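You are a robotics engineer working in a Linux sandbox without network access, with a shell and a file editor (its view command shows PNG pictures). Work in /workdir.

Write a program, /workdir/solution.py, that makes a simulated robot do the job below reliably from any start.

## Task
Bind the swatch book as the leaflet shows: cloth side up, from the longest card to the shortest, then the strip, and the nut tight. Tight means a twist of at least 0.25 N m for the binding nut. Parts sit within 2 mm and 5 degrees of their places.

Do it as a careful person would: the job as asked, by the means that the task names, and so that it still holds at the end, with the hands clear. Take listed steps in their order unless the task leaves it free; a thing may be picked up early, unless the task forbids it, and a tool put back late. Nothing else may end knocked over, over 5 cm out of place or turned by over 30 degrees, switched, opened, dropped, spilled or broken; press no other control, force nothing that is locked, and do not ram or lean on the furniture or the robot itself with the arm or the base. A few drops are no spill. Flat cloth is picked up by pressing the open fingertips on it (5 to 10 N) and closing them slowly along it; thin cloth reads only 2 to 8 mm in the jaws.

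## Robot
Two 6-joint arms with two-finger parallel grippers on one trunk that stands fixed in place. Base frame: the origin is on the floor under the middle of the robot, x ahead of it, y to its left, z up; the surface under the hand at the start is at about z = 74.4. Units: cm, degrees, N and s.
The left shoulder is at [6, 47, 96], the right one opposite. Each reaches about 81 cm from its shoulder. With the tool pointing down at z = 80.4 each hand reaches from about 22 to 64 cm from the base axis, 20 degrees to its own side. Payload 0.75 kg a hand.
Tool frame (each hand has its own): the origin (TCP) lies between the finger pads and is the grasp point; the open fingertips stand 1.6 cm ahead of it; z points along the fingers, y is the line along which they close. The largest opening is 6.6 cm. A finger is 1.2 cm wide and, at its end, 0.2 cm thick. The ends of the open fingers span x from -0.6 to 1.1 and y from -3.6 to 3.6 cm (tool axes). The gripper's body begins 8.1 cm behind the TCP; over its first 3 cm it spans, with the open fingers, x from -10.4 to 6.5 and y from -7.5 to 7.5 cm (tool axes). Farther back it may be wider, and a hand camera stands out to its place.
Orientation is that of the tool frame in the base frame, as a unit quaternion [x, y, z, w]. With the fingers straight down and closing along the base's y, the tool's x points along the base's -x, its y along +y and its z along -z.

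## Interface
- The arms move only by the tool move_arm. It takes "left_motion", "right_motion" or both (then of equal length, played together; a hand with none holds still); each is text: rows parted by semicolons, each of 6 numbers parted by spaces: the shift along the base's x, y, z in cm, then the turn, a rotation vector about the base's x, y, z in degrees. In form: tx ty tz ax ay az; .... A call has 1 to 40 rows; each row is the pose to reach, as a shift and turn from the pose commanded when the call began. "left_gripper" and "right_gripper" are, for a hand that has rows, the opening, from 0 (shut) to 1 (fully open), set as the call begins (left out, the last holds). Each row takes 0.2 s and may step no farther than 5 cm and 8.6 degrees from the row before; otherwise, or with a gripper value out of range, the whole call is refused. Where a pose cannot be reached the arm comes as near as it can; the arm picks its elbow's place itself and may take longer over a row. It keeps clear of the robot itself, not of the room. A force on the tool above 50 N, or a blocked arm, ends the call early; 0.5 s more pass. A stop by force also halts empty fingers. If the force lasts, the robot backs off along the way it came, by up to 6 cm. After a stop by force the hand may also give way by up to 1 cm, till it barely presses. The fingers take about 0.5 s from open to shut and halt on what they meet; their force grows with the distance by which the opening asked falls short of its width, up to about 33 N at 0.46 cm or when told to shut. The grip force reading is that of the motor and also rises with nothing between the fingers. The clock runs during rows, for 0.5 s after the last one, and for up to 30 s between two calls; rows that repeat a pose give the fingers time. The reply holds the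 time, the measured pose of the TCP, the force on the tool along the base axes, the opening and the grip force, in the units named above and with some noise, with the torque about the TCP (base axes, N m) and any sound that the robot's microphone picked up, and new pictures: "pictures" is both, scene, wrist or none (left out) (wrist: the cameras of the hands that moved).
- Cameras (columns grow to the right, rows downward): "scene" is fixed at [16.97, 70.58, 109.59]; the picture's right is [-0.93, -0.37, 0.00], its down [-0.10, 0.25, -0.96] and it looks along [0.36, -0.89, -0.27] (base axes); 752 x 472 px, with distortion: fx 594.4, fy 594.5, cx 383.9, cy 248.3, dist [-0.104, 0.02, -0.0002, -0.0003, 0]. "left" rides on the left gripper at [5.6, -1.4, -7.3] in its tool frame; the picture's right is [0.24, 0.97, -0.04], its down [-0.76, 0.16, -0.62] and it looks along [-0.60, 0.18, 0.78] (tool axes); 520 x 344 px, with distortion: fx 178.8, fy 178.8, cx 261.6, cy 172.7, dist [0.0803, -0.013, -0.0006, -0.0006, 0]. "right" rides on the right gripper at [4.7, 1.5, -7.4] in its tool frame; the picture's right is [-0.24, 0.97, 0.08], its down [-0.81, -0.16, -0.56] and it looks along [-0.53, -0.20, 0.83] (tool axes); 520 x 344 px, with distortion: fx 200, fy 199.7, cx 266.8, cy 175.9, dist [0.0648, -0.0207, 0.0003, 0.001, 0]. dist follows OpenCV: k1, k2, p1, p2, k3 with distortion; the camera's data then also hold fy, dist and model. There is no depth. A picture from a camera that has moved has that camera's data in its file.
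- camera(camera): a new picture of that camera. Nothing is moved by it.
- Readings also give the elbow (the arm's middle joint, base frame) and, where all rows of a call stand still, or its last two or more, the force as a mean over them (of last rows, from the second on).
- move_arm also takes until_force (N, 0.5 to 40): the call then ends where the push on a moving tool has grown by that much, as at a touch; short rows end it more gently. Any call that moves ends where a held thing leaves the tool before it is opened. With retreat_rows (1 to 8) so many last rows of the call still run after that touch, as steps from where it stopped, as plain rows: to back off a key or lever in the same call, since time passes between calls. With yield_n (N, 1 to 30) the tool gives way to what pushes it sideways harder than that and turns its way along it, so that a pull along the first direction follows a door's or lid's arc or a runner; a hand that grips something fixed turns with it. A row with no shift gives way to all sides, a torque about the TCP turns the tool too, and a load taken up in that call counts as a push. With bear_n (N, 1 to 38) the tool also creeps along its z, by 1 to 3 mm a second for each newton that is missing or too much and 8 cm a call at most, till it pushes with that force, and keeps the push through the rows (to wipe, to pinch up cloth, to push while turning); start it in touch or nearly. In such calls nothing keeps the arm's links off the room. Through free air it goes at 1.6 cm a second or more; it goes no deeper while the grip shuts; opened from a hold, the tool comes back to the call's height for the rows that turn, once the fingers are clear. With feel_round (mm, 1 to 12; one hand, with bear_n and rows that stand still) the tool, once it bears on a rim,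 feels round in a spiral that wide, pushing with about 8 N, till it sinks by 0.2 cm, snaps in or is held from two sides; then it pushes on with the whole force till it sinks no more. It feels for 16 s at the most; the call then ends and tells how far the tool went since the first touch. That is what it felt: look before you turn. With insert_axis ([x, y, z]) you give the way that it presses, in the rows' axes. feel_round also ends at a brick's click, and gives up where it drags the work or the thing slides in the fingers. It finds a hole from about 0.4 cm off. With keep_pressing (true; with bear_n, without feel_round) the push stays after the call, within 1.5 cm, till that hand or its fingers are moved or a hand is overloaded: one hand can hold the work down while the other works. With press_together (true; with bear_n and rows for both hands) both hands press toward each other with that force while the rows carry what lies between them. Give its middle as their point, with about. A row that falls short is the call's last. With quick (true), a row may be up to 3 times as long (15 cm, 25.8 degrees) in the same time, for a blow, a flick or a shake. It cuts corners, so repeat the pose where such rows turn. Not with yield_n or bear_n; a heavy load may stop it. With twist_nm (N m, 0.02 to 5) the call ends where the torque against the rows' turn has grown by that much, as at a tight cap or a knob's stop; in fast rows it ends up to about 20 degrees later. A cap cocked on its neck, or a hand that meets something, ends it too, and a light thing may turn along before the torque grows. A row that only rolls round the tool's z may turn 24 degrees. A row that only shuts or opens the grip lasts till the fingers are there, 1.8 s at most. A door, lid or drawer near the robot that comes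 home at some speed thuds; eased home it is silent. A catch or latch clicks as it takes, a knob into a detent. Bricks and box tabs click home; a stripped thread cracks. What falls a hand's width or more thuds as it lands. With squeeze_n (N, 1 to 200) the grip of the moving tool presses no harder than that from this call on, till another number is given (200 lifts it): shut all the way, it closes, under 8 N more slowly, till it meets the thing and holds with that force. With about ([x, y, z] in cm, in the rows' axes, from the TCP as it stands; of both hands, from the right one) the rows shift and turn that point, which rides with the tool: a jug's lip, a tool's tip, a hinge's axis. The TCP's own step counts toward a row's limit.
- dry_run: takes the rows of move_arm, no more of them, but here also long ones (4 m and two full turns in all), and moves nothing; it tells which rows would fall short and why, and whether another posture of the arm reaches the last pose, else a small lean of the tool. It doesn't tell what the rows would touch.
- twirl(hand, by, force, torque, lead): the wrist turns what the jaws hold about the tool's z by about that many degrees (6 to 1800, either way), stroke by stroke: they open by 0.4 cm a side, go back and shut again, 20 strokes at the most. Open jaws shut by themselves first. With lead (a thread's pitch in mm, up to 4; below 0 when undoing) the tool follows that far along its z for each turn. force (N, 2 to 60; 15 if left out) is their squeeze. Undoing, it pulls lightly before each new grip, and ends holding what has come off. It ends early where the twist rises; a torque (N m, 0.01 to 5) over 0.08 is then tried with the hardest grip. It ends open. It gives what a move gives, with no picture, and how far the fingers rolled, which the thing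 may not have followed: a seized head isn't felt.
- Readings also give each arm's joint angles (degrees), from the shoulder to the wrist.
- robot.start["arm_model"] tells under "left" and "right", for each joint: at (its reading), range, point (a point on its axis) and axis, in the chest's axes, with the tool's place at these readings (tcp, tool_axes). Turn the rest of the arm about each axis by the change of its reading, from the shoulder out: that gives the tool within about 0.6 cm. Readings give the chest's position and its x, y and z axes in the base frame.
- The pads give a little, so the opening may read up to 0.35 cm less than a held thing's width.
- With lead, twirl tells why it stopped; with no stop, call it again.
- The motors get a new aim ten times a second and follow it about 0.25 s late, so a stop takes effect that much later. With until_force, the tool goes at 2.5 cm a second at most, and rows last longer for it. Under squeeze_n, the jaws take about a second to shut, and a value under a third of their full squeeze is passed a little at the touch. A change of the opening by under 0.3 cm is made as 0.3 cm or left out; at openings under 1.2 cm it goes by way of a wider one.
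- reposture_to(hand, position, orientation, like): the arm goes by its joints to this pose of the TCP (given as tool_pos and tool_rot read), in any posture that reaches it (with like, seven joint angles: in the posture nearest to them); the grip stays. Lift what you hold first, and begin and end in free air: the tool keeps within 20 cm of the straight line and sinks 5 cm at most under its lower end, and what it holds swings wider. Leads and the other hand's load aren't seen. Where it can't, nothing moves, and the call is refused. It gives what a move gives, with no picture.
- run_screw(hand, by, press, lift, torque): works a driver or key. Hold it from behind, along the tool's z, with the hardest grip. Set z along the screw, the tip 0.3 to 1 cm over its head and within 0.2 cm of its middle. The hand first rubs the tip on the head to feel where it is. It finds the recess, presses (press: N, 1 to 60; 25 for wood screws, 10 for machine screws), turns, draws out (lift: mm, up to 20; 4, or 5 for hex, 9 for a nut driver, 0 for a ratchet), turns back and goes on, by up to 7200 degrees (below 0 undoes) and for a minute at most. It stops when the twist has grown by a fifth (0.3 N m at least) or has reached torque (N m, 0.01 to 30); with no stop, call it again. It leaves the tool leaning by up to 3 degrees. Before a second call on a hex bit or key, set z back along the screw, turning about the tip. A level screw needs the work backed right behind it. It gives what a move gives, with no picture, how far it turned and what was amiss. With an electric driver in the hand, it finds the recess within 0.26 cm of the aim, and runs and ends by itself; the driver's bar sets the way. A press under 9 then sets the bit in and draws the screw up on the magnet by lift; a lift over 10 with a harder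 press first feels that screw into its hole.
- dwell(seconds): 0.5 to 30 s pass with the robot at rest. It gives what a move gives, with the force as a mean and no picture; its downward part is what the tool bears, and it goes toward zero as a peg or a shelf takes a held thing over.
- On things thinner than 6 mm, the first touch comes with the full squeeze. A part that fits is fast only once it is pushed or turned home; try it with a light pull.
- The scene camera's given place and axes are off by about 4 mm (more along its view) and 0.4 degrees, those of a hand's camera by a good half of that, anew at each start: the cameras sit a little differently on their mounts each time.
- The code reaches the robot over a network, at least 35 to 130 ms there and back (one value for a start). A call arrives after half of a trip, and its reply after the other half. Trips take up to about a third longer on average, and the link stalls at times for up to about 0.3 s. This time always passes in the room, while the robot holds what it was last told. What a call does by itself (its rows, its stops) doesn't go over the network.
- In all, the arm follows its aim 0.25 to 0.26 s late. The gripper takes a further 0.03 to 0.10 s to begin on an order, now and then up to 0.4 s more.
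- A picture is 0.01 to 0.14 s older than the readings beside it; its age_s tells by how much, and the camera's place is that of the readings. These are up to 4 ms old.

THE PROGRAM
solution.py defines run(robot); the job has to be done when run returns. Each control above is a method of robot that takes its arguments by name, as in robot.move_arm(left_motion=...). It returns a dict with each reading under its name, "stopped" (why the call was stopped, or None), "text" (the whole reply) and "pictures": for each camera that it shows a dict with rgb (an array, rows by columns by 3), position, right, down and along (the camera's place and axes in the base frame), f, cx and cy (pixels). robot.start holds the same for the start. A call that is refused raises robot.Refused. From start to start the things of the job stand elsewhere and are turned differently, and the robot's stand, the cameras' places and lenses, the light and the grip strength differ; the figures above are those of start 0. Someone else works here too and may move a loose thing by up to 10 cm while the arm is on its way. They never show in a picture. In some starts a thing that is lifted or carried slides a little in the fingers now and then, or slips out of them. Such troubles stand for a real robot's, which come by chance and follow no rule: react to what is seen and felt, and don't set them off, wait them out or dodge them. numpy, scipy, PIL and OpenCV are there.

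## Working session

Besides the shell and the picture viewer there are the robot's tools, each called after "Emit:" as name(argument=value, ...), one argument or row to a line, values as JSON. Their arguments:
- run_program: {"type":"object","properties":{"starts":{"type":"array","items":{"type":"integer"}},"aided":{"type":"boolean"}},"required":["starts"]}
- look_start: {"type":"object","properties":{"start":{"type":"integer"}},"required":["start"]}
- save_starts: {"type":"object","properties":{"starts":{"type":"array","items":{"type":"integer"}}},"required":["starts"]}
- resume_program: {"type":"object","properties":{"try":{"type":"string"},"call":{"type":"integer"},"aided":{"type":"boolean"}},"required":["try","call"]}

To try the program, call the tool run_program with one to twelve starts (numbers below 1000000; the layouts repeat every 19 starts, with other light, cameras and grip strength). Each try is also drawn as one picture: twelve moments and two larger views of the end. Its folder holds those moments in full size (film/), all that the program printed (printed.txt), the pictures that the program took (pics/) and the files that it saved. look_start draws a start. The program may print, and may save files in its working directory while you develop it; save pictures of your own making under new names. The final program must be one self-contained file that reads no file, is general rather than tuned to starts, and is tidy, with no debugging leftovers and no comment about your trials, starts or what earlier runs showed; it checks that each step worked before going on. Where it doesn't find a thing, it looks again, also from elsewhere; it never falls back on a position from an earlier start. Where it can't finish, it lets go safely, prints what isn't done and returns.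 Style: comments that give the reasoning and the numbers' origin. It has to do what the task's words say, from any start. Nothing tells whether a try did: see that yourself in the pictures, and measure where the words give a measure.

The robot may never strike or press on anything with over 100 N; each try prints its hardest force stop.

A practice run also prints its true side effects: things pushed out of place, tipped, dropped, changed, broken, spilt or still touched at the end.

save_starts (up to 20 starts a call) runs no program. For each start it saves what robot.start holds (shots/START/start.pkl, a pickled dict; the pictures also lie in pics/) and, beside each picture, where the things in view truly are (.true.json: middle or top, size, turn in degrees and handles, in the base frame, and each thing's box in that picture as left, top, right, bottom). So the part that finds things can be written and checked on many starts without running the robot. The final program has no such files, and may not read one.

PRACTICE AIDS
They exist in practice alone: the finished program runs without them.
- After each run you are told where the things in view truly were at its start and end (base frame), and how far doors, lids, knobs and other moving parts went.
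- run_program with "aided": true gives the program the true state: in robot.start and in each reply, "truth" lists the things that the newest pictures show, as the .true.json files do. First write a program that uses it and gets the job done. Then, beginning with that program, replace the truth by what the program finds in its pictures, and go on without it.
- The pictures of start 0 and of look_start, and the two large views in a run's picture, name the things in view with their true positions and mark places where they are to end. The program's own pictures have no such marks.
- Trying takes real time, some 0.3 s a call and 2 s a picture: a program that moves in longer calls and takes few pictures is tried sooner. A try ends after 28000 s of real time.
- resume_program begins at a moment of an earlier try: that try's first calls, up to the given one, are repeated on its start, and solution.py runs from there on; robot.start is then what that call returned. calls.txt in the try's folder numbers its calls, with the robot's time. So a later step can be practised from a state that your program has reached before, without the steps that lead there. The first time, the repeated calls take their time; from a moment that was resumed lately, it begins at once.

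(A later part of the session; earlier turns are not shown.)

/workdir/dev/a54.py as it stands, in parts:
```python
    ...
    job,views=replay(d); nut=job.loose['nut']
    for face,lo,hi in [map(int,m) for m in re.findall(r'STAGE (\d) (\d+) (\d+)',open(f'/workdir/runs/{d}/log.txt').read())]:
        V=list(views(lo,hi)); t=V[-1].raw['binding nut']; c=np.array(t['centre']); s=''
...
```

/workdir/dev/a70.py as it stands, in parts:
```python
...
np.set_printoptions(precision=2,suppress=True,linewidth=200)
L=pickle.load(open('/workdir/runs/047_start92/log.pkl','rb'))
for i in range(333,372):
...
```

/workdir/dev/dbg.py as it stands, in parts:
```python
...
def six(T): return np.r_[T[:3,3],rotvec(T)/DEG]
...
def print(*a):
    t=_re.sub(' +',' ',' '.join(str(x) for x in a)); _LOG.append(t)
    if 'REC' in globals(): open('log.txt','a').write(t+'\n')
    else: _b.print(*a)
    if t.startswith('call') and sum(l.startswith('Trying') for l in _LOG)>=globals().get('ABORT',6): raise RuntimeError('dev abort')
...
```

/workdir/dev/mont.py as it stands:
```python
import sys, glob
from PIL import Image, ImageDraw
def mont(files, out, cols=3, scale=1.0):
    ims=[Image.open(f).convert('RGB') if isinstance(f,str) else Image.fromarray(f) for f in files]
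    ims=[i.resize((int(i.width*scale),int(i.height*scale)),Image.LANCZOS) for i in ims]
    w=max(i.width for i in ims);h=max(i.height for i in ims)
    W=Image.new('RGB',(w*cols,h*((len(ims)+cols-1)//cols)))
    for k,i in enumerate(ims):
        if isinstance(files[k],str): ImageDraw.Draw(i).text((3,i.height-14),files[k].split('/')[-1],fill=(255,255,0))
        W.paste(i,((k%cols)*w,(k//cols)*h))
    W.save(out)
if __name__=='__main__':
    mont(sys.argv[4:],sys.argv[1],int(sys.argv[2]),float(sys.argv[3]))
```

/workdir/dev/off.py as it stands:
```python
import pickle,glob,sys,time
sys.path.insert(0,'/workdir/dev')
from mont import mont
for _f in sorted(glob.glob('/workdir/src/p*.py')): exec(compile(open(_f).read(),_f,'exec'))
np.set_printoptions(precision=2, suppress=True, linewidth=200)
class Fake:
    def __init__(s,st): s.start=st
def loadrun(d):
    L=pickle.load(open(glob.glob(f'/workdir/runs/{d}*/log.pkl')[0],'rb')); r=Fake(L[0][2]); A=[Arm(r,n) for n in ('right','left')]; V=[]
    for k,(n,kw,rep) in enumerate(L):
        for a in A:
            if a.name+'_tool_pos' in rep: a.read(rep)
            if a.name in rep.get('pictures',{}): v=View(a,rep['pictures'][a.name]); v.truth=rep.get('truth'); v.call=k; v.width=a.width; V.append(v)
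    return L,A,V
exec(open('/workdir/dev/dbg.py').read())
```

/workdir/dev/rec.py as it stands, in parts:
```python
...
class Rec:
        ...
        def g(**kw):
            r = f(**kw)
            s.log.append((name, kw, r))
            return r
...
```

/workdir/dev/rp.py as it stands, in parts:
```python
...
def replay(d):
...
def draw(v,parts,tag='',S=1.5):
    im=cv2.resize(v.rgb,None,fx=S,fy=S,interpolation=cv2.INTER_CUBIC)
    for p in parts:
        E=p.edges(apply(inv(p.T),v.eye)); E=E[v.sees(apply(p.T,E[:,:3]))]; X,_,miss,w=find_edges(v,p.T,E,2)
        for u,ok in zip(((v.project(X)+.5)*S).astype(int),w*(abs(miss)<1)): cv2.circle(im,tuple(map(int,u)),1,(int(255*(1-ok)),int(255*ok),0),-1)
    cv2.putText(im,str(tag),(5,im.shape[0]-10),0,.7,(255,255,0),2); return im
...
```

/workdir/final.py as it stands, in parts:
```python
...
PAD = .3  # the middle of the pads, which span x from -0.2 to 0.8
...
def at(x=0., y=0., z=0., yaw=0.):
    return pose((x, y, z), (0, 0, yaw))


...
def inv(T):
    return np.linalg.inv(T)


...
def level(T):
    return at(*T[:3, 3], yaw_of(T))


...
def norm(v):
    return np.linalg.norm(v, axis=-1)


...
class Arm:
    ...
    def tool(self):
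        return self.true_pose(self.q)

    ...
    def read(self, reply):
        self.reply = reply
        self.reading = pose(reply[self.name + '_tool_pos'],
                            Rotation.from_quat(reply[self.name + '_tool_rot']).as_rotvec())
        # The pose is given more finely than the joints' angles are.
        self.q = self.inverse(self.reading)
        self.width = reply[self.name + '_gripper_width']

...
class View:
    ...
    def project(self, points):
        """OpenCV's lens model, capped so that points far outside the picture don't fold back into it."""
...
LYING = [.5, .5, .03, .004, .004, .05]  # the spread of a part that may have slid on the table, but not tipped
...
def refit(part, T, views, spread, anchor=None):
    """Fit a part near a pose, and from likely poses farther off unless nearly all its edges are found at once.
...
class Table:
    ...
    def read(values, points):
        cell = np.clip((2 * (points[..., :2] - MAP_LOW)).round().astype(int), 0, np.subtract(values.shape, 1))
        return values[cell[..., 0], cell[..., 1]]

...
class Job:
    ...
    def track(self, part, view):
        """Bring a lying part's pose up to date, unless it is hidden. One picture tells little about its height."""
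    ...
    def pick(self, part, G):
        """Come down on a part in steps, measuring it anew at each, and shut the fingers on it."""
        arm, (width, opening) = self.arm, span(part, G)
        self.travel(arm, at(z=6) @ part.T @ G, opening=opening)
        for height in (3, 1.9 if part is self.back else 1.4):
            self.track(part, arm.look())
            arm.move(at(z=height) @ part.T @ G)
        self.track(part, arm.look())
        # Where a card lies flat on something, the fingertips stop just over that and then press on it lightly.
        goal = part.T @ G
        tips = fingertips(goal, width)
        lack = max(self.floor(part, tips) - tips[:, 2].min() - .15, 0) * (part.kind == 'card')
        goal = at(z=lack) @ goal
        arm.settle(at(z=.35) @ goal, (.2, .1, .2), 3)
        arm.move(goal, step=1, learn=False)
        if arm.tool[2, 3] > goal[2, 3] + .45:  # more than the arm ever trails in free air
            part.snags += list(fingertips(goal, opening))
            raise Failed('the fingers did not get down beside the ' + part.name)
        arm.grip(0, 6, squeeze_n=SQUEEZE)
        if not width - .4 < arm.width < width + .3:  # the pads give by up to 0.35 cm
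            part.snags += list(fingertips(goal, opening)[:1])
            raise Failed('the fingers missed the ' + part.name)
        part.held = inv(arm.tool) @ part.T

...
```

View /workdir/v/a.png

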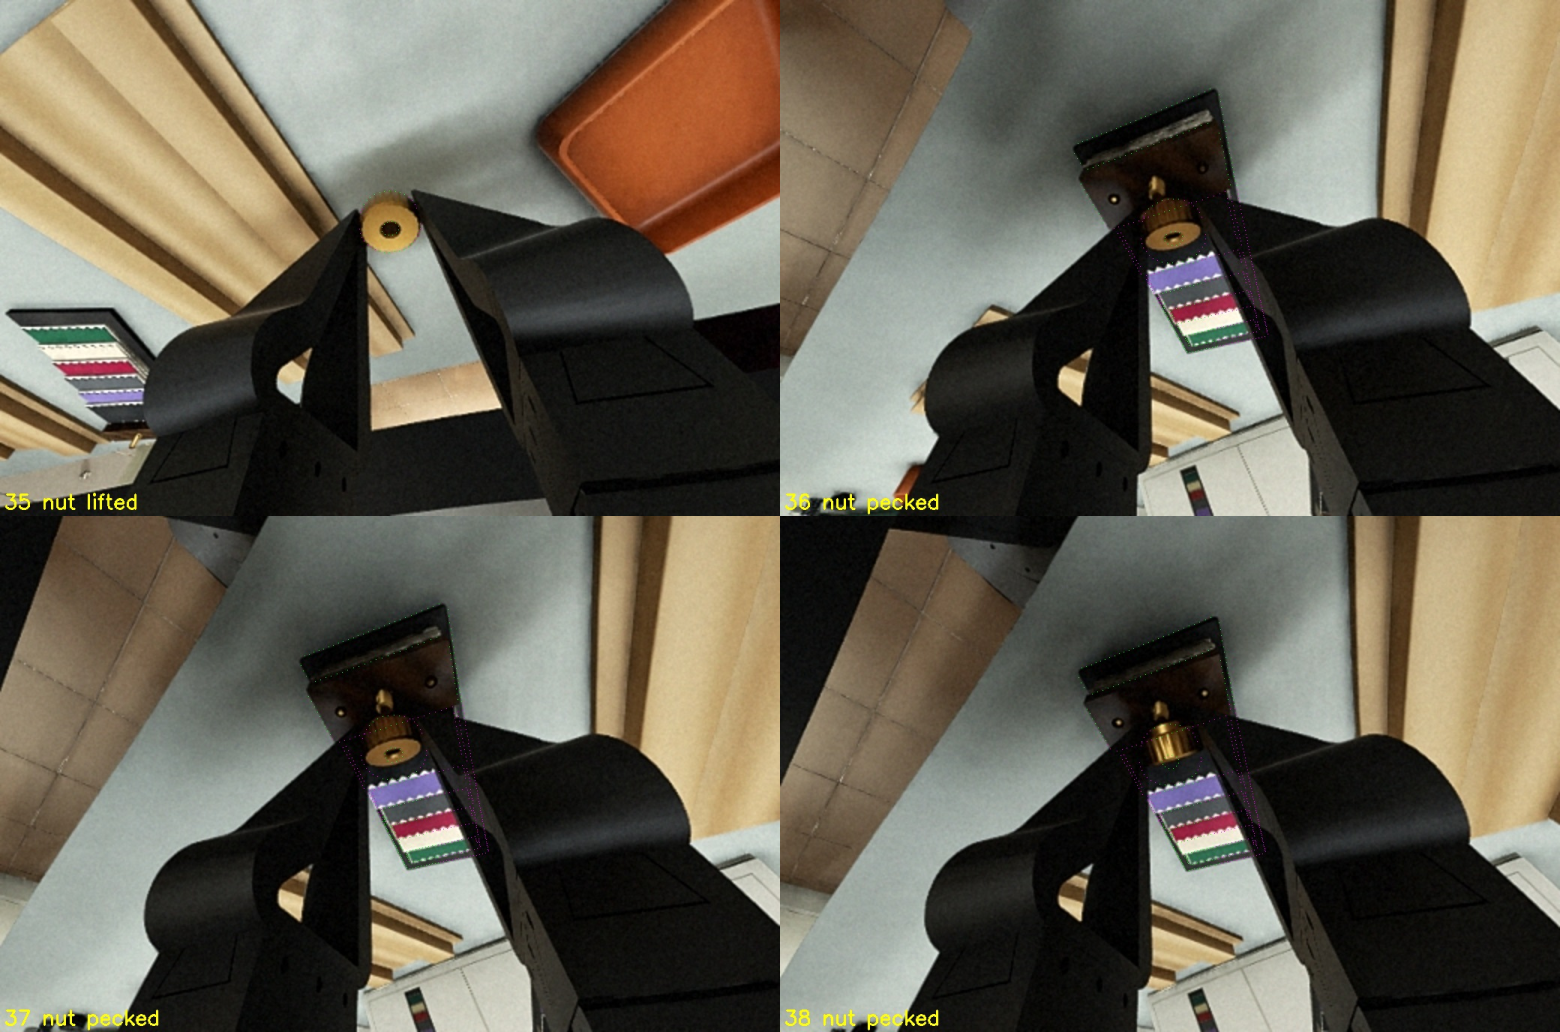

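```bash
cd /workdir && cat src/p4.py
```

```text
# ---------------------------------------------------------------------------------------------------------------------
# Measuring the parts by their edges

# An edge point is a row: place (3), direction (3), outward normal (3) and the mix of colour channels (3) that gets
# brighter along the normal. Green and blue set white off from every cloth; all zero stands for any change of colour.
WHITER, BRIGHTER, ANY = np.array([0, .5, .5]), np.ones(3) / 3, np.zeros(3)
TABLE_GREY = 170  # the brightness that the table is scaled to, which leaves room for white
GLARE = .02  # blur shifts an edge by about this much toward its darker side
GLANCING = .35  # the sine of the flattest view that still shows the nut's hole
FOUND = .36  # the least share of a part's edges that shows it is there; clutter alone gives up to about 0.25
LYING = [.5, .5, .03, .004, .004, .05]  # the spread of a part that may have slid on the table, but not tipped
SCATTER = np.random.default_rng(0).normal(0, 1.7, (2500, 6))  # poses to be tried, in spreads; a few pixels apart


def line(a, b, normal, mix, step=.25):
    a, b = np.array(a, float), np.array(b, float)
    count = max(3, int(norm(b - a) / step))
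    return np.c_[np.linspace(a, b, count + 2)[1:-1], np.tile(np.r_[unit(b - a), normal, mix], (count, 1))]


def circle(centre, radius, mix, count=12):
    angles = np.arange(count) * 2 * np.pi / count
    out = np.c_[np.cos(angles), np.sin(angles), 0 * angles]
    return np.c_[centre + radius * out, np.cross([0, 0, 1], out), out, np.tile(mix, (count, 1))]


def rectangle(back, front, half, mix):
    return np.r_[line([front, -half, 0], [front, half, 0], [1, 0, 0], mix),
                 line([back, -half, 0], [back, half, 0], [-1, 0, 0], mix),
                 line([back, half, 0], [front, half, 0], [0, 1, 0], mix),
                 line([back, -half, 0], [front, -half, 0], [0, -1, 0], mix)]


def silhouette(edges, eye, depth):
    """Where a side face is in view, the outline runs along its lower edge."""
    facing = ((eye - edges[:, :3]) * edges[:, 6:9]).sum(1) > 0
    edges[facing, 2] -= depth
    return edges


def nut_outline(eye):
    """A nut that has fallen may be seen from any side. From beside it, the wheel's flanks and the collar show too."""
    slope, side = unit(eye + [0, 0, NUT_MIDDLE])[2], unit(np.cross([0, 0, 1], eye))
    depth = np.copysign(NUT_WHEEL, slope)
    edges = [silhouette(circle([0, 0, depth / 2 - NUT_MIDDLE], NUT_RADIUS - GLARE, ANY, 36), eye, depth)]
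    if abs(slope) < .6:
        edges += [line(NUT_RADIUS * out, NUT_RADIUS * out - [0, 0, 2 * NUT_MIDDLE], out, ANY) for out in (side, -side)]
    if abs(slope) < GLANCING:
        collar = circle([0, 0, -THICK['nut']], COLLAR, ANY, 24)
        edges.append(collar[collar[:, 6:9] @ unit(eye) * np.sign(slope) > .2])
    return np.concatenate(edges)


def steepness(change, mix):
    return np.where(mix.any(-1), (change * mix).sum(-1), norm(change) / np.sqrt(3))


def find_edges(view, T, edges, radius):
    """Search `radius` pixels across each edge point for a near and steep change of colour.

    Returns the points' places, the pixels per cm of their shift, their misses in pixels, and weights.
    """
    places = apply(T, edges[:, :3])
    if not len(edges):
        return places, places, places[:, 0], places[:, 0]
    pixels = view.project(places)
    slope = np.stack([(view.project(places + .01 * e) - pixels) / .01 for e in np.eye(3)], 1)
    along = unit(np.einsum('ni,nij->nj', edges[:, 3:6] @ T[:3, :3].T, slope))
    across = along[:, ::-1] * [1, -1]
    across *= np.sign(np.einsum('ni,nij,nj->n', edges[:, 6:9] @ T[:3, :3].T, slope, across))[:, None]
    steps = np.arange(-radius - 1, radius + 1.01, .5)
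    probes = pixels[:, None] + steps[:, None] * across[:, None]
    profile = sum(cv2.remap(view.smooth, (probes + s * along[:, None]).astype(np.float32), None, cv2.INTER_CUBIC,
                            borderMode=cv2.BORDER_REPLICATE) for s in (-.7, .7)) / 2
    rise = steepness(profile[:, 2:] - profile[:, :-2], edges[:, None, 9:])
    peak = (rise[:, 1:-1] >= rise[:, 2:]) & (rise[:, 1:-1] > rise[:, :-2])
    merit = np.sqrt(np.maximum(peak * rise[:, 1:-1], 0)) * np.exp(-.5 * (steps[2:-2] / radius) ** 2)
    k, n = merit.argmax(1), np.arange(len(places))
    # A parabola through three samples places the edge between them. A rise under 1.5 grey levels is grain.
    before, top, after = rise[n, k], rise[n, k + 1], rise[n, k + 2]
    miss = steps[k + 2] + np.clip(.25 * (before - after) / np.minimum(before - 2 * top + after, -1e-6), -.5, .5)
    weight = np.clip((top * peak[n, k] - 1.5) / 6, 0, 1)
    return places, np.einsum('nij,nj->ni', slope, across), miss, weight


def fit(T, model, views, spread, radii=(6, 4, 3, 2, 2), anchor=None):
    """Move a body's pose till its edges lie on the pictures' edges.

    `spread` tells how far it may plausibly shift (3), turn (3) and grow (1), in the axes of `anchor`.
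    Each of the `radii` is one round of search and robust least squares.
    Returns the pose, the growth, and the share of the visible edge points that were found.
    """
    anchor = level(T) if anchor is None else anchor
    start, x, prior = inv(anchor) @ T, np.zeros(7), 1 / np.square(spread)
    for radius in radii:
        rows, misses, weights, crosswise = [], [], [], []
        for view in views:
            edges = model(apply(inv(T), view.eye))
            edges[:, :3] *= 1 + x[6]
            edges = edges[view.sees(apply(T, edges[:, :3]))]
            places, slope, miss, weight = find_edges(view, T, edges, radius)
            local = slope @ anchor[:3, :3]
            rows.append(np.c_[local, np.cross(apply(inv(anchor), places) - x[:3], local),
                              ((places - T[:3, 3]) * slope).sum(1)])
            misses.append(miss)
            weights.append(weight)
            crosswise.append(np.abs(edges[:, 6]) > .7)
        A, miss, weight, cross = map(np.concatenate, (rows, misses, weights, crosswise))
        step = np.zeros(7)
        for soft in (radius, radius / 2, radius / 4):
            w = weight / (1 + ((miss - A @ step) / soft) ** 2) / radius
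            step = np.linalg.solve(A.T @ (A * w[:, None]) + np.diag(prior), A.T @ (miss * w) - prior * x)
        x += step
        T = anchor @ pose(x[:3], x[3:6]) @ start
    # A long part that has slid along itself still shows its sides, so its few cross edges count as much as they do.
    found = weight * (np.abs(miss - A @ step) < 1.)
    share = np.sqrt(np.prod([(found[group].sum() + 1) / (group.sum() + 2) for group in (cross, ~cross)]))
    return T, x[6], share * min(len(found) / 20, 1)  # a few points prove little


def likely_moves(part, T, views, spread, anchor, count=5):
    """Of the SCATTER of the anchor, those few distinct poses that put the part's edges on the most contrast."""
    moved = np.tile(np.eye(4), (len(SCATTER), 1, 1))
    moved[:, :3, 3] = SCATTER[:, :3] * spread[:3]
    moved[:, :3, :3] = Rotation.from_rotvec(SCATTER[:, 3:] * spread[3:]).as_matrix()
    moved = anchor @ moved
    poses, score = moved @ inv(anchor) @ T, np.zeros(len(moved))
    for view in views:
        edges = part.edges(apply(inv(T), view.eye))
        edges = edges[view.sees(apply(T, edges[:, :3]))]
        if len(edges):
            places, _, normals, mix = np.split(edges[::len(edges) // 60 + 1], 4, axis=1)
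            step = normals * norm(apply(T, places) - view.eye)[:, None] * 2.5 / view.focal[0]  # 2.5 pixels
            change = view.colours(apply(poses, places + step)) - view.colours(apply(poses, places - step))
            score += np.clip(steepness(change, mix) / 20, 0, 1).sum(1)
    corners = part.corners(poses)
    for _ in range(count):
        best = score.argmax()
        yield moved[best]
        score[norm(corners - corners[best]).mean(1) < .3] = -1


def refit(part, T, views, spread, anchor=None):
    """Fit a part near a pose, and from likely poses farther off unless nearly all its edges are found at once.

    Returns the best pose and its share of edges. The nearest fit is given up only for a clearly better one.
    """
    anchor = level(T) if anchor is None else anchor

    def fit_from(start):
        return fit(start @ inv(anchor) @ T, part.edges, views, spread + [1e-5], (5, 3, 2, 2), start)[::2]

    fits = [fit_from(anchor)]
    if fits[0][1] < .8:
        fits += map(fit_from, likely_moves(part, T, views, spread, anchor))
    return max(fits, key=lambda f: f[1] + .06 * (f is fits[0]))


class Part:
    """A part of the book. Its frame T lies on its top face at the middle hole, with x toward the head."""

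    def __init__(self, kind, scale, T, length=None):
        self.kind, self.scale, self.T = kind, scale, T
        self.length = length or {'back': BACK_LENGTH, 'strip': 2 * HEAD, 'nut': 2 * NUT_RADIUS}[kind]
        self.name = 'card %d' % (CARD_LENGTHS.index(length) + 1) if kind == 'card' else kind
        self.held = None  # its pose in the tool frame, while it is in a hand
        self.snags = []  # places where fingers failed to take it
        self.layers = []  # for the back: the parts that are on it
        self.height = 0.  # of its top over the back's, in the bound book
        self.colour, self.under = None, None  # its colour, and that of what it lies on in the bound book
        self.pale = False  # for a card: whether its cloth is nearly as white as its head

    def outline(self, eye):
        """The edges, but for the holes, as seen from a point of the part's frame."""
        eye = eye / self.scale
        if self.kind == 'back':
            edges = silhouette(rectangle(BACK_HEAD - BACK_LENGTH, BACK_HEAD, BACK_HALF, BRIGHTER), eye, THICK['back'])
        elif self.kind == 'nut':
            edges = nut_outline(eye)
        elif self.kind == 'strip':
            edges = silhouette(rectangle(GLARE - HEAD, HEAD - GLARE, HALF - GLARE, ANY), eye, THICK['strip'])
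        else:
            tail, half = HEAD - self.length, HALF - RIM
            edges = silhouette(rectangle(tail - GLARE, HEAD + GLARE, HALF + GLARE, -WHITER), eye, THICK['card'] / 2)
            # In the hand's shadow the white head may be darker than what lies behind it. So may a pale cloth, whose
            # border hardly shows on the white card.
            edges[self.pale | (edges[:, 0] > CLOTH), 9:] = ANY
            if not self.pale:
                edges = np.r_[edges, line([CLOTH, -half, 0], [CLOTH, half, 0], [1, 0, 0], WHITER),
                              line([tail + .5, half, 0], [CLOTH, half, 0], [0, 1, 0], WHITER),
                              line([tail + .5, -half, 0], [CLOTH, -half, 0], [0, -1, 0], WHITER)]
        edges[:, :3] *= self.scale
        return edges

    def edges(self, eye):
        """All edges in view. The back's include those of the layers on it, which hide one another."""
        edges = self.outline(eye)
        for layer in self.layers:
            rays = (eye - edges[:, :3]) / (eye[2] - edges[:, 2:3])
            crossings = [edges[:, :3] + share * (layer.height - edges[:, 2:3]) * rays for share in (0, .5, 1)]
            own = layer.outline(eye - [0, 0, layer.height])
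            own[:, 2] += layer.height
            edges = np.r_[edges[layer.gap(crossings, np.eye(4)).min(0) > .1], own]
        holes = {'back': [], 'nut': HOLES[:1] if abs(unit(eye)[2]) > GLANCING else []}.get(self.kind, HOLES)
        z = (-.1 if eye[2] > 0 else .1 - self.thick) * (self.kind == 'nut')  # the nut's is countersunk at both ends
        for y, radius in holes:
            edges = np.r_[edges, circle([0, y * self.scale, z], radius * self.scale, BRIGHTER)]
        return edges

    @property
    def stack(self):
        return sum(layer.thick for layer in self.layers)

    @property
    def thick(self):
        return THICK[self.kind] * self.scale

    @property
    def half(self):
        return {'back': BACK_HALF, 'nut': NUT_RADIUS}.get(self.kind, HALF) * self.scale

    @property
    def head(self):
        return {'back': BACK_HEAD, 'nut': NUT_RADIUS}.get(self.kind, HEAD) * self.scale

    @property
    def tail(self):
        return self.head - self.length * self.scale

    def gap(self, points, T=None):
        """How far points lie outside the outline, seen from above."""
        local = apply(inv(level(self.T if T is None else T)), points)
        return np.max([local[..., 0] - self.head, self.tail - local[..., 0], np.abs(local[..., 1]) - self.half], 0)

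    def corners(self, T=None):
        box = [[x, y, z] for x in (self.head, self.tail) for y in (self.half, -self.half) for z in (0, -self.thick)]
        return apply(self.T if T is None else T, box)


def find_fingers(arm, views):
    """Find how the camera truly sits in the hand: in the mean of many pictures only the open fingers stay sharp."""
    # Three edges of an open fingertip, as the camera sees it: from, to and outward normal (tool axes).
    outline = (([.79, 3.31, 1.58], [-.2, 3.32, 1.58], [0, -1, 0]), ([-.2, 3.32, 1.58], [-.47, 3.32, 0], [0, -1, 0]),
               ([.79, 3.31, 1.58], [1, 3.9, .6], [1, 0, 1]))
    edges = np.concatenate([line(a * m, b * m, n * m, BRIGHTER, .15)
                            for m in np.array([[1, 1, 1], [1, -1, 1]]) for a, b, n in outline])
    mean = copy.copy(views[0])
    mean.smooth, mean.free = np.mean([v.smooth for v in views], 0), np.ones_like(mean.free)
    T = fit(mean.tool, lambda eye: edges.copy(), [mean], [1, 1, 1] + [1e-5] * 4, (14, 10, 6, 4, 2, 2), mean.tool)[0]
    arm.errors[6:9] -= apply(inv(mean.tool), T[:3, 3])
```

```bash
cd /workdir/dev; cat > a71.py <<'E'
import glob,re,numpy as np
np.set_printoptions(precision=2,suppress=True,linewidth=200)
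for f in sorted(glob.glob('/workdir/runs/0[34]*/log.txt')):
    L=open(f).read().split('\n'); idx=[i for i,l in enumerate(L) if l.startswith('nut leg') and 'False' in l]
    for i in idx:
        H=[];S=[];t=None;np_=0
        for l in L[i+1:]:
            if not l.startswith(' '): break
            if l.startswith(' hand') and np_==0:
                v=[float(x) for x in re.findall(r'-?\d+\.?\d*',l)]; H.append(v[:3]); S.append(v[6])
            if l.startswith(' peck') and not np_: np_=1
            if l.startswith(' pull'): np_+=1
            if l.startswith(' true') and t is None: v=np.array([float(x) for x in re.findall(r'-?\d+\.?\d*',l)]); t=v[3:6]-v[:3]
        if H: print(f.split('/')[3],np.sum(H,0),np.array(H)[:,2],S,'err',t,'pulls',np_-1)
E
python3 a71.py
cat > a72.py <<'E'
from rp import *
from mont import mont
job,views=replay('047_start92')
nut=job.loose['nut']; print('scale',nut.scale)
V=[v for v in views(339,359)]; print([v.call for v in V], V[0].truth['nut'].scale)
for v in V[:3]: job.track(nut,v)
L=job.robot.L; a=job.arms[0]; a.read(L[346][2]); nut.held=inv(a.tool)@nut.T; print(six(nut.held), six(inv(V[2].truth['nut'].T)@nut.T))
ims=[]
def crop(v,T):
    nut.T=T; im=draw(v,[nut],'',6); u=(v.project(T[:3,3])*6).astype(int); return im[u[1]-220:u[1]+180,u[0]-200:u[0]+200]
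H0=nut.held
for v in V[3:]:
    T,share=refit(nut,v.tool@nut.held,[v],[.2,.1,.2,.002,.002,1e-4],v.tool@at(PAD,0,1)); nut.held=inv(v.tool)@T; print(six(nut.held),share)
    ims+=[crop(v,v.tool@H0),crop(v,T)]
mont(ims[::2]+ims[1::2],'/workdir/v/a.png',3)
E
python3 a72.py
```

```text
030_start12 [-0.01  0.2   0.13] [ 0.12  0.07 -0.06] [0.53, 0.82, 0.77] err [ 0.04 -0.24  0.17] pulls 1
030_start14 [0.01 0.09 0.09] [ 0.09 -0.06  0.06] [0.7, 0.75, 0.81] err [ 0.05 -0.1   0.02] pulls 1
030_start3 [ 0.06 -0.2   0.09] [-0.09  0.07  0.11] [0.62, 0.71, 0.83] err [ 0.03 -0.06  0.08] pulls 1
030_start7 [0.06 0.12 0.17] [-0.03  0.12  0.08] [0.83, 0.86, 0.92] err [ 0.08 -0.07  0.  ] pulls 1
030_start8 [0.23 0.07 0.  ] [-0.03  0.    0.03] [0.84, 0.87, 0.79] err [0.06 0.14 0.07] pulls 1
030_start9 [ 0.15 -0.03  0.21] [0.07 0.1  0.04] [0.62, 0.8, 0.69] err [-0.02  0.12  0.04] pulls 1
031_start15 [-0.13  0.07  0.05] [-0.08  0.09  0.04] [0.78, 0.82, 0.83] err [0.   0.02 0.  ] pulls 1
031_start16 [0.15 0.04 0.19] [-0.01  0.29 -0.09] [0.62, 0.68, 0.67] err [ 0.27 -0.05  0.16] pulls 1
031_start17 [ 0.23 -0.09  0.21] [0.07 0.11 0.03] [0.67, 0.81, 0.82] err [-0.09 -0.07 -0.02] pulls 1
031_start18 [ 0.16 -0.04 -0.18] [ 0.03 -0.18 -0.03] [0.75, 0.9, 0.94] err [-0.04 -0.04  0.06] pulls 1
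031_start3 [ 0.03 -0.11  0.02] [ 0.08 -0.15  0.09] [0.63, 0.75, 0.78] err [ 0.14 -0.01  0.23] pulls 1
031_start70 [ 0.07 -0.14  0.15] [ 0.27 -0.14  0.02] [0.76, 0.78, 0.86] err [0.07 0.04 0.17] pulls 1
032_start57 [-0.01 -0.02  0.16] [0.09 0.01 0.06] [0.71, 0.63, 0.72] err [ 0.08 -0.03  0.18] pulls 1
032_start58 [0.12 0.09 0.11] [ 0.1   0.02 -0.01] [0.71, 0.66, 0.65] err [0.09 0.06 0.09] pulls 1
032_start59 [ 0.23 -0.13  0.28] [0.23 0.05 0.  ] [0.8, 0.91, 0.9] err [0.06 0.06 0.26] pulls 2
032_start60 [0.05 0.06 0.03] [0.03 0.   0.  ] [0.7, 0.67, 0.74] err [0.05 0.   0.24] pulls 1
032_start61 [ 0.13 -0.06  0.19] [0.07 0.02 0.1 ] [0.7, 0.85, 0.83] err [ 0.1   0.14 -0.02] pulls 1
032_start62 [ 0.19 -0.18  0.23] [0.12 0.09 0.02] [0.6, 0.75, 0.79] err [ 0.2  -0.15  0.17] pulls 1
032_start63 [ 0.35 -0.09  0.15] [0.07 0.05 0.03] [0.82, 0.85, 0.83] err [ 0.2  -0.04  0.07] pulls 1
032_start64 [0.08 0.09 0.04] [0.   0.02 0.02] [0.8, 0.77, 0.75] err [ 0.16 -0.14  0.03] pulls 1
032_start65 [0.13 0.07 0.26] [ 0.22 -0.02  0.06] [0.71, 0.86, 0.83] err [0.11 0.08 0.14] pulls 1
032_start67 [ 0.02 -0.03  0.05] [ 0.04  0.02 -0.01] [0.82, 0.79, 0.77] err [-0.19 -0.04 -0.02] pulls 2
033_start66 [ 0.12 -0.06  0.04] [0.02 0.   0.02] [0.68, 0.8, 0.8] err [ 0.1  -0.11  0.12] pulls 1
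033_start67 [ 0.03  0.08 -0.04] [ 0.01 -0.07  0.02] [0.68, 0.78, 0.83] err [ 0.01 -0.11  0.14] pulls 1
033_start68 [ 0.27 -0.2   0.26] [-0.07  0.08  0.25] [0.58, 0.71, 0.72] err [ 0.18 -0.1   0.31] pulls 1
033_start69 [ 0.05 -0.02 -0.04] [ 0.41 -0.55  0.1 ] [0.81, 0.88, 0.81] err [ 0.09 -0.03  0.02] pulls 1
034_start58 [0.19 0.04 0.04] [ 0.18 -0.2   0.06] [0.79, 0.79, 0.67] err [0.28 0.03 0.35] pulls 1
034_start59 [0.16 0.03 0.27] [0.18 0.07 0.02] [0.86, 0.89, 0.9] err [0.1  0.09 0.21] pulls 1
034_start62 [ 0.12 -0.09  0.19] [0.08 0.07 0.04] [0.67, 0.68, 0.78] err [ 0.19 -0.17  0.07] pulls 1
034_start71 [ 0.14 -0.02  0.09] [0.02 0.02 0.05] [0.6, 0.78, 0.7] err [ 0.13 -0.04  0.08] pulls 1
034_start73 [0.11 0.06 0.22] [0.14 0.06 0.02] [0.66, 0.83, 0.84] err [ 0.02 -0.02 -0.02] pulls 1
037_start15 [-0.12  0.05  0.02] [ 0.04 -0.04  0.02] [0.65, 0.86, 0.82] err [ 0.11 -0.05  0.02] pulls 1
037_start2 [0.07 0.28 0.33] [ 0.32 -0.02  0.03] [0.71, 0.68, 0.89] err [0.04 0.11 0.32] pulls 1
037_start5 [ 0.01 -0.2   0.15] [ 0.07  0.11 -0.03] [0.79, 0.74, 0.79] err [ 0.14 -0.04  0.25] pulls 1
038_start74 [-0.02  0.03  0.07] [0.04 0.02 0.01] [0.86, 0.84, 0.85] err [0.06 0.05 0.04] pulls 1
038_start75 [ 0.17 -0.25  0.05] [ 0.02 -0.    0.03] [0.74, 0.7, 0.77] err [0.   0.11 0.08] pulls 8
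038_start75 [0.05 0.02 0.05] [ 0.05  0.01 -0.01] [0.71, 0.7, 0.75] err [-0.05  0.13 -0.03] pulls 8
038_start75 [ 0.01 -0.02 -0.04] [-0.03  0.02 -0.03] [0.63, 0.69, 0.59] err [ 0.05 -0.13 -0.05] pulls 1
038_start76 [ 0.14 -0.1  -0.04] [ 0.09 -0.09 -0.04] [0.52, 0.75, 0.79] err [0.12 0.01 0.14] pulls 1
038_start77 [ 0.15 -0.08  0.23] [ 0.23  0.02 -0.02] [0.68, 0.81, 0.77] err [0.08 0.08 0.15] pulls 1
038_start78 [0.06 0.03 0.17] [0.08 0.06 0.03] [0.78, 0.68, 0.8] err [0.13 0.11 0.15] pulls 1
038_start79 [0.03 0.05 0.  ] [-0.01  0.02 -0.01] [0.61, 0.51, 0.59] err [ 0.   -0.05  0.15] pulls 2
043_start72 [0.14 0.06 0.11] [-0.02  0.11  0.02] [0.76, 0.83, 0.83] err [0.14 0.16 0.05] pulls 1
043_start75 [ 0.09 -0.11  0.15] [0.01 0.08 0.06] [0.64, 0.67, 0.8] err [0.03 0.12 0.14] pulls 1
043_start80 [0.05 0.08 0.2 ] [0.09 0.05 0.06] [0.67, 0.85, 0.81] err [ 0.08 -0.04  0.15] pulls 1
043_start82 [0.21 0.06 0.22] [0.08 0.09 0.05] [0.77, 0.64, 0.78] err [0.06 0.01 0.08] pulls 1
043_start83 [ 0.06 -0.15  0.09] [ 0.24 -0.2   0.05] [0.74, 0.81, 0.81] err [-0.06 -0.05 -0.03] pulls 1
044_start81 [ 0.01 -0.33  0.32] [0.11 0.03 0.18] [0.67, 0.65, 0.67] err [ 0.18 -0.02  0.32] pulls 1
044_start84 [-0.05  0.06  0.14] [ 0.14 -0.03  0.03] [0.6, 0.81, 0.83] err [0.11 0.06 0.02] pulls 1
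044_start85 [ 0.08 -0.06  0.11] [ 0.2  -0.06 -0.03] [0.64, 0.86, 0.9] err [-0.03 -0.05  0.06] pulls 1
044_start86 [ 0.07 -0.17  0.18] [0.04 0.03 0.11] [0.68, 0.63, 0.69] err [0.13 0.11 0.28] pulls 1
047_start78 [0.27 0.28 0.35] [ 0.07 -0.05  0.33] [0.79, 0.82, 0.87] err [ 0.25 -0.05  0.2 ] pulls 2
047_start89 [ 0.2  -0.06  0.26] [ 0.19 -0.1   0.17] [0.67, 0.65, 0.7] err [0.14 0.09 0.14] pulls 1
047_start92 [ 0.57 -0.16  1.01] [0.25 0.36 0.4 ] [0.64, 0.67, 0.61] err [0.05 0.01 0.56] pulls 8
047_start92 [ 0.03 -0.14  0.04] [ 0.02 -0.02  0.04] [0.74, 0.75, 0.7] err [ 0.15 -0.03  0.04] pulls 1
047_start93 [ 0.2  -0.05  0.17] [0.06 0.06 0.05] [0.84, 0.78, 0.78] err [ 0.16 -0.11  0.05] pulls 1
back [(0.16, np.float64(0.944))]
scale 0.9436961020497117
[339, 341, 343, 348, 356, 358] 0.9456521739130435
  track nut [ 0.02 -0.   -0.   -0.  ] 0.78
  track nut [-0.08 -0.02 -0.    0.  ] 0.77
  track nut [-0.03  0.   -0.    0.  ] 0.64
[   0.14    0.02    0.36 -179.97    0.3    -0.19] [-0.24 -0.23  0.17  0.    0.   60.  ]
[  0.3    0.06   0.12 179.73  -0.3    0.67] 0.6391014824044547
[  0.5    0.08  -0.25 179.43  -0.3    1.15] 0.6666666666666666
[  0.72   0.17  -0.65 179.56  -0.3    1.44] 0.613868220873225
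```

View /workdir/v/a.png

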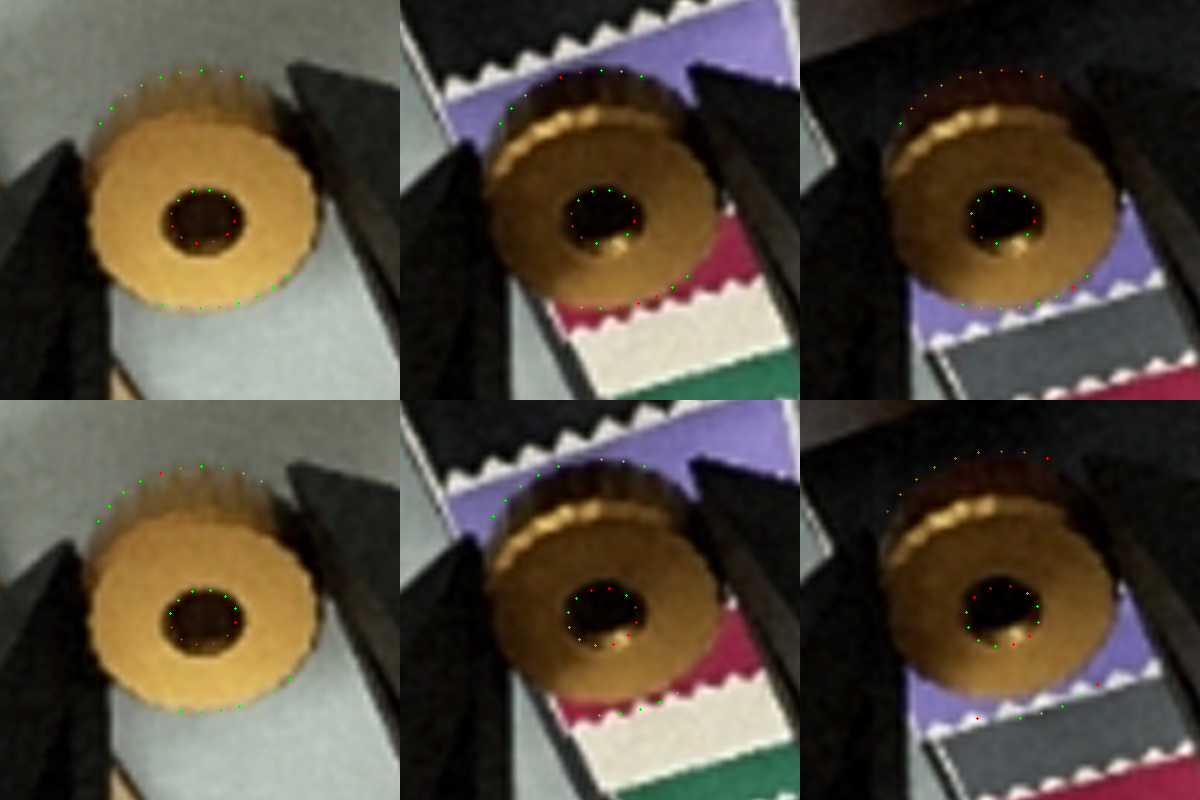

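```bash
cd /workdir/dev && cat > a73.py <<'E'
import glob,re,numpy as np
np.set_printoptions(precision=2,suppress=True,linewidth=200)
for f in sorted(glob.glob('/workdir/runs/0[234]*/log.txt')):
    part=None; prev=''
    for l in open(f):
        if ' leg ' in l: part=l.split(' leg')[0]; g=l.split('[')[1].split(']')[0]; k=0; pk=0
        if l.startswith('righting'): part=None
        if l.startswith(' peck'): pk=1
        if l.startswith(' hand') and part:
            v=np.array([float(x) for x in re.findall(r'-?\d+\.?\d*',l)]); k+=1
            if np.hypot(v[0],v[2])>(.3 if part!='nut' else .33) and part!='back' and '047_start92' not in f: print(f.split('/')[3],part,k,'pecked' if pk else '',v[:7],'| G',' '.join(g.split()[3:]))
E
python3 a73.py
```

```text
024_start0 card 6 3  [-0.13  0.01 -0.31 -0.78  7.33 -0.    0.65] | G -0. 0. 0.
024_start0 strip 8 pecked [ 0.1  -0.03  0.31 -0.09 -3.4   0.1   0.65] | G -0. -18. -0.
024_start0 nut 4  [0.3  9.   3.   2.33] | G -0. -0. 30.
024_start0 nut 5  [0.25 8.   3.   2.33] | G -0. -0. 30.
024_start0 nut 6  [0.3  9.   3.   2.33] | G -0. -0. 30.
024_start0 nut 7  [0.24 7.   3.   2.33] | G -0. -0. 30.
024_start0 nut 8  [0.27 8.   3.   2.33] | G -0. -0. 30.
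024_start0 nut 9  [0.13 4.   3.   2.33] | G -0. -0. 30.
025_start0 card 1 2  [-0.05  0.04 -0.8  -0.28  3.58  0.28  0.8 ] | G -0. 0. 0.
025_start0 nut 9 pecked [ 0.41 12.    3.    2.42] | G -0. 0. 0.
025_start0 nut 10 pecked [ 0.51 -0.13 -0.   -0.    0.    0.    0.55] | G -0. 0. 0.
025_start0 nut 34 pecked [ 0.4  12.    3.    2.45] | G -0. 0. 0.
025_start0 nut 35 pecked [ 0.4  12.    3.    2.45] | G -0. 0. 0.
025_start0 nut 36 pecked [ 0.38 11.    3.    2.45] | G -0. 0. 0.
026_start0 card 1 2  [ 0.06  0.04 -0.52 -0.19  2.56  0.37  0.64] | G -0. 0. 0.
026_start0 nut 2  [ 0.43 13.    9.    0.34  2.45] | G -0. -0. 180.
026_start0 nut 3  [ 0.34 10.    9.    0.34  2.42] | G -0. -0. 180.
026_start0 nut 4  [ 0.35 10.    9.    0.35  2.42] | G -0. -0. 180.
026_start0 nut 5  [ 0.37 11.    9.    0.37  2.42] | G -0. -0. 180.
026_start0 nut 6  [ 0.42 12.    9.    0.29  2.42] | G -0. -0. 180.
026_start0 nut 7  [ 0.4  12.    9.    0.28  2.42] | G -0. -0. 180.
026_start3 nut 4  [ 0.08  0.    0.82 -0.    0.   -0.    0.71] | G -0. 0. 0.
029_start11 card 2 2  [ 0.    0.05 -0.96  0.41  1.56 -0.    0.4 ] | G -0. 0. 0.
031_start16 nut 2  [ 0.17 -0.04  0.29  0.    0.    0.    0.68] | G -0. 0. 0.
031_start18 strip 2  [ 0.03  0.01 -0.3   0.13 -2.52 -0.32  0.86] | G -0. 0. 0.
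031_start18 nut 1  [-0.21  0.11 -0.5  -0.    0.   -0.    0.64] | G -10.47 -18.13 -59.37
031_start3 card 3 2  [-0.03  0.01 -0.82 -0.61  4.31  0.04  0.89] | G -0. -0. 180.
031_start3 card 5 2  [-0.01 -0.06 -0.48  0.12  4.1  -0.26  0.86] | G -0. -6. -0.
032_start60 card 1 2  [-0.02 -0.01 -0.36  0.02  0.93 -0.04  0.79] | G -0. -0. 180.
032_start60 card 4 4 pecked [-0.14 -0.02 -0.27  0.21 -0.99 -0.29  0.69] | G -0. 0. 0.
032_start61 card 1 8 pecked [-0.27 -0.01 -0.15  0.08 -0.93  0.64  0.6 ] | G -0. 18. 0.
032_start63 nut 1  [ 0.33 -0.13  0.07 -0.    0.   -0.    0.82] | G -0. -0. 60.
032_start68 card 4 1  [ 0.17 -0.05 -0.51 -1.62 10.87  0.14  0.69] | G -0. 0. 0.
033_start69 nut 1  [ 0.28 -0.08  0.41  0.18 -0.12 -0.01  0.81] | G -0. 0. 0.
033_start69 nut 2  [-0.31  0.06 -0.55  0.12 -0.16  0.    0.88] | G -0. 0. 0.
034_start58 nut 4 pecked [ 0.18 -0.05  0.3   0.1   0.25  0.    0.76] | G -0. 0. 0.
034_start59 card 5 2  [-0.21 -0.07 -0.25 -0.23  0.92  0.45  0.69] | G -0. 18. 0.
034_start72 card 1 2  [-0.13 -0.03 -1.97 -0.1   8.47 -0.15  0.69] | G -0. 0. 0.
038_start75 strip 2  [ 0.03 -0.01 -0.35  0.04 -0.16 -0.39  0.92] | G -0. 0. 0.
038_start76 card 1 2  [ 0.11 -0.06 -0.59  0.04  3.05 -0.1   0.39] | G -0. 0. 0.
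038_start78 card 5 7 pecked [-0.29  0.02 -0.26 -0.79  1.2  -0.53  0.8 ] | G -0. 18. 0.
038_start78 card 5 19 pecked [ 0.49  0.03  0.27  2.51 -1.   -0.87  0.69] | G -0. 18. 0.
038_start79 card 3 2  [-0.01  0.03 -0.39 -0.13  2.04  0.16  0.81] | G -0. -0. 180.
038_start79 card 5 2  [-0.01 -0.04 -0.42 -0.03  3.61 -0.38  0.95] | G -0. -6. -0.
043_start72 card 3 2  [ 0.02 -0.   -0.42 -0.05  2.39 -0.01  0.87] | G -0. -0. 180.
044_start86 card 1 2  [-0.05 -0.04 -1.46  0.1   5.95 -0.07  0.72] | G -0. -12. -0.
047_start78 nut 3  [ 0.2   0.06  0.33  0.09  0.05 -0.02  0.87] | G -0. 0. 0.
```

```bash
cd /workdir/dev && ls -la ../runs/0[34]*/log.pkl | awk '{print $5/1e6,$9}'; ls ../v/job_*; df -h /workdir | tail -1; cat > a74.py <<'E'
from rp import *
import rp,builtins
d=sys.argv[1]
job,views=replay(d)
nut=job.loose['nut']; L=job.robot.L
lines=[l for l in open(glob.glob(f'/workdir/runs/{d}/log.txt')[0]) if l.startswith('nut leg') and 'False' in l]
out=[]
for l in lines:
    c=int(l.split()[-1]); arm=[a for a in job.arms if a.name in l][0]
    g=[k for k in range(c,min(c+40,len(L))) if L[k][1].get('squeeze_n')==20]
    if not g: continue
    g=g[0]; V=[v for v in views(c,g+40) if v.arm is arm]
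    pre=[v for v in V if v.call<g]; post=[v for v in V if v.call>g and 1.8<v.width<2.8][:4]
    if len(pre)!=3 or len(post)<3: continue
    nut.T=level(refit(nut,pre[0].truth['nut'].T,pre,[.4,.4,.2,.002,.002,1e-4])[0]) if norm((nut.T-pre[0].truth['nut'].T)[:3,3])>1 else nut.T
    for v in pre: nut.T=refit(nut,nut.T,[v],LYING)[0]
    arm.read(L[g][2]); H0=inv(arm.tool)@nut.T
    for v in post: v.arm=None; v.truth={k:p.T for k,p in v.truth.items()}
    out.append((d,nut.scale,H0,[v.__dict__ for v in post],job.table.z))
pickle.dump(out,open(f'/workdir/v/nh_{d}.pkl','wb')); builtins.print(d,len(out))
E
sed -n '/^class View/,/^def /p' ../src/p3.py ../src/p2.py | head -90
```

```text
85.6274 ../runs/030_start14/log.pkl
91.0127 ../runs/030_start3/log.pkl
73.8887 ../runs/030_start8/log.pkl
80.8447 ../runs/031_start15/log.pkl
79.8361 ../runs/031_start16/log.pkl
87.4346 ../runs/031_start3/log.pkl
76.2014 ../runs/032_start58/log.pkl
95.6437 ../runs/032_start59/log.pkl
90.5859 ../runs/032_start62/log.pkl
77.9479 ../runs/032_start65/log.pkl
82.5843 ../runs/032_start67/log.pkl
63.0508 ../runs/032_start68/log.pkl
92.1356 ../runs/034_start59/log.pkl
106.761 ../runs/034_start72/log.pkl
51.7124 ../runs/036_start0/log.pkl
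12.5823 ../runs/036_start11/log.pkl
51.6876 ../runs/036_start15/log.pkl
51.7 ../runs/036_start5/log.pkl
137.332 ../runs/037_start11/log.pkl
136.506 ../runs/037_start15/log.pkl
134.937 ../runs/037_start2/log.pkl
133.942 ../runs/037_start5/log.pkl
177.119 ../runs/038_start75/log.pkl
98.0381 ../runs/038_start76/log.pkl
97.7106 ../runs/038_start78/log.pkl
102.775 ../runs/038_start79/log.pkl
91.8227 ../runs/043_start72/log.pkl
103.162 ../runs/043_start75/log.pkl
90.9164 ../runs/043_start80/log.pkl
86.9576 ../runs/043_start81/log.pkl
88.4384 ../runs/044_start81/log.pkl
84.4269 ../runs/044_start84/log.pkl
136.888 ../runs/047_start92/log.pkl
91.0441 ../runs/047_start93/log.pkl
../v/job_038_start78.pkl
../v/job_047_start92.pkl
/dev/vda        252G   12G   70G  14% /
class View:
    """A hand camera's picture, placed by the arm's calibration. `free` marks the pixels that nothing near hides."""

    def __init__(self, arm, picture):
        self.arm, self.q, self.rgb = arm, arm.q, picture['rgb']
        self.focal = np.array([picture['f'], picture['fy']])
        self.centre = np.array([picture['cx'], picture['cy']])
        self.dist = np.array(picture['dist'], float)
        self.smooth = cv2.GaussianBlur(self.rgb.astype(np.float32), (0, 0), .7) * arm.balance
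        self.free = np.pad(np.ones(np.subtract(self.rgb.shape[:2], 6), np.uint8), 3)
        self.place()
        for side in (-1, 1):
            self.hide(apply(self.tool, (FINGER + [0, arm.width / 2, 0]) * [1, side, 1]), 5)

    def place(self):
        self.tool = self.arm.true_pose(self.q)
        self.camera = self.tool @ at(*self.arm.errors[6:9]) @ self.arm.mount
        self.eye = self.camera[:3, 3]

    def hide(self, corners, margin):
        """Rule out what lies behind a convex body, and a margin of pixels round it."""
        points = np.concatenate([s * corners[:, None] + (1 - s) * corners for s in (0, .2, .35, .5)]).reshape(-1, 3)
        ahead = (points - self.eye) @ self.camera[:3, 2] > .3
        if ahead.any():
            hull = cv2.convexHull(self.project(points[ahead]).round().astype(np.int32))
            cv2.fillConvexPoly(self.free, hull, 0)
            cv2.polylines(self.free, [hull], True, 0, 2 * margin)

    def project(self, points):
        """OpenCV's lens model, capped so that points far outside the picture don't fold back into it."""
        local = (points - self.eye) @ self.camera[:3, :3]
        x = local[..., :2] / np.maximum(local[..., 2:], .05)
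        r2 = np.minimum((x * x).sum(-1, keepdims=True), 3.)
        k = self.dist
        skew = 2 * k[2:4] * x[..., :1] * x[..., 1:] + k[3:1:-1] * (r2 + 2 * x * x)
        return (x * (1 + k[0] * r2 + k[1] * r2 ** 2) + np.clip(skew, -.05, .05)) * self.focal + self.centre

    def sees(self, points):
        """Which points are in free view. The picture's corners, over 58 degrees off its axis, are left out."""
        pixel = np.clip(self.project(points), 0, np.subtract(self.free.shape[::-1], 1)).round().astype(int)
        return (self.free[pixel[..., 1], pixel[..., 0]] > 0) & (unit(points - self.eye) @ self.camera[:3, 2] > .53)

    def rays(self, pixels):
        """Directions of pixels in the camera's own axes."""
        K = np.array([[self.focal[0], 0, self.centre[0]], [0, self.focal[1], self.centre[1]], [0, 0, 1]])
        until = (cv2.TERM_CRITERIA_COUNT + cv2.TERM_CRITERIA_EPS, 30, 1e-6)
        x = cv2.undistortPointsIter(np.array(pixels, float).reshape(-1, 1, 2), K, self.dist, None, None, until)
        return unit(np.c_[x[:, 0], np.ones(len(x))])

    def colours(self, points):
        pixels = self.project(points).astype(np.float32)
        found = cv2.remap(self.smooth, pixels.reshape(len(pixels), -1, 2), None, cv2.INTER_LINEAR,
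                          borderMode=cv2.BORDER_REPLICATE)
        return found.reshape(points.shape)

    def from_above(self, z, slant):
        """The picture drawn onto the level z, out to `slant` times the camera's height: colours, validity, places."""
        radius = (self.eye[2] - z) * np.sqrt(slant ** 2 - 1)
        low = np.maximum(np.floor(self.eye[:2] - radius), MAP_LOW)
        high = np.minimum(np.ceil(self.eye[:2] + radius), MAP_HIGH)
        points = grid(low, high, z, MAP_RES)
        valid = self.sees(points) & (norm(points[..., :2] - self.eye[:2]) < radius)
        return self.colours(points), valid, points


def match_views(views, z):
```

```bash
cd /workdir/dev && time (for d in 047_start92 047_start93 044_start81 044_start84 043_start72 043_start75 043_start80 038_start75 038_start76 038_start78 038_start79 034_start59 032_start58 032_start59 032_start62 032_start65 032_start67 031_start15 031_start16 031_start3; do echo $d; done | OMP_NUM_THREADS=1 OPENBLAS_NUM_THREADS=1 timeout 570 xargs -P2 -I{} sh -c 'python3 a74.py {} 2>&1 | tail -1')
```

```text
047_start92 2
047_start93 1
044_start81 1
044_start84 1
043_start72 1
043_start75 1
043_start80 1
038_start75 3
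038_start78 1
038_start76 1
038_start79 1
034_start59 1
032_start58 1
032_start59 1
032_start62 1
032_start65 1
032_start67 1
031_start15 1
031_start16 1
031_start3 1
real	3m3.674s
user	5m28.021s
sys	0m14.495s
```

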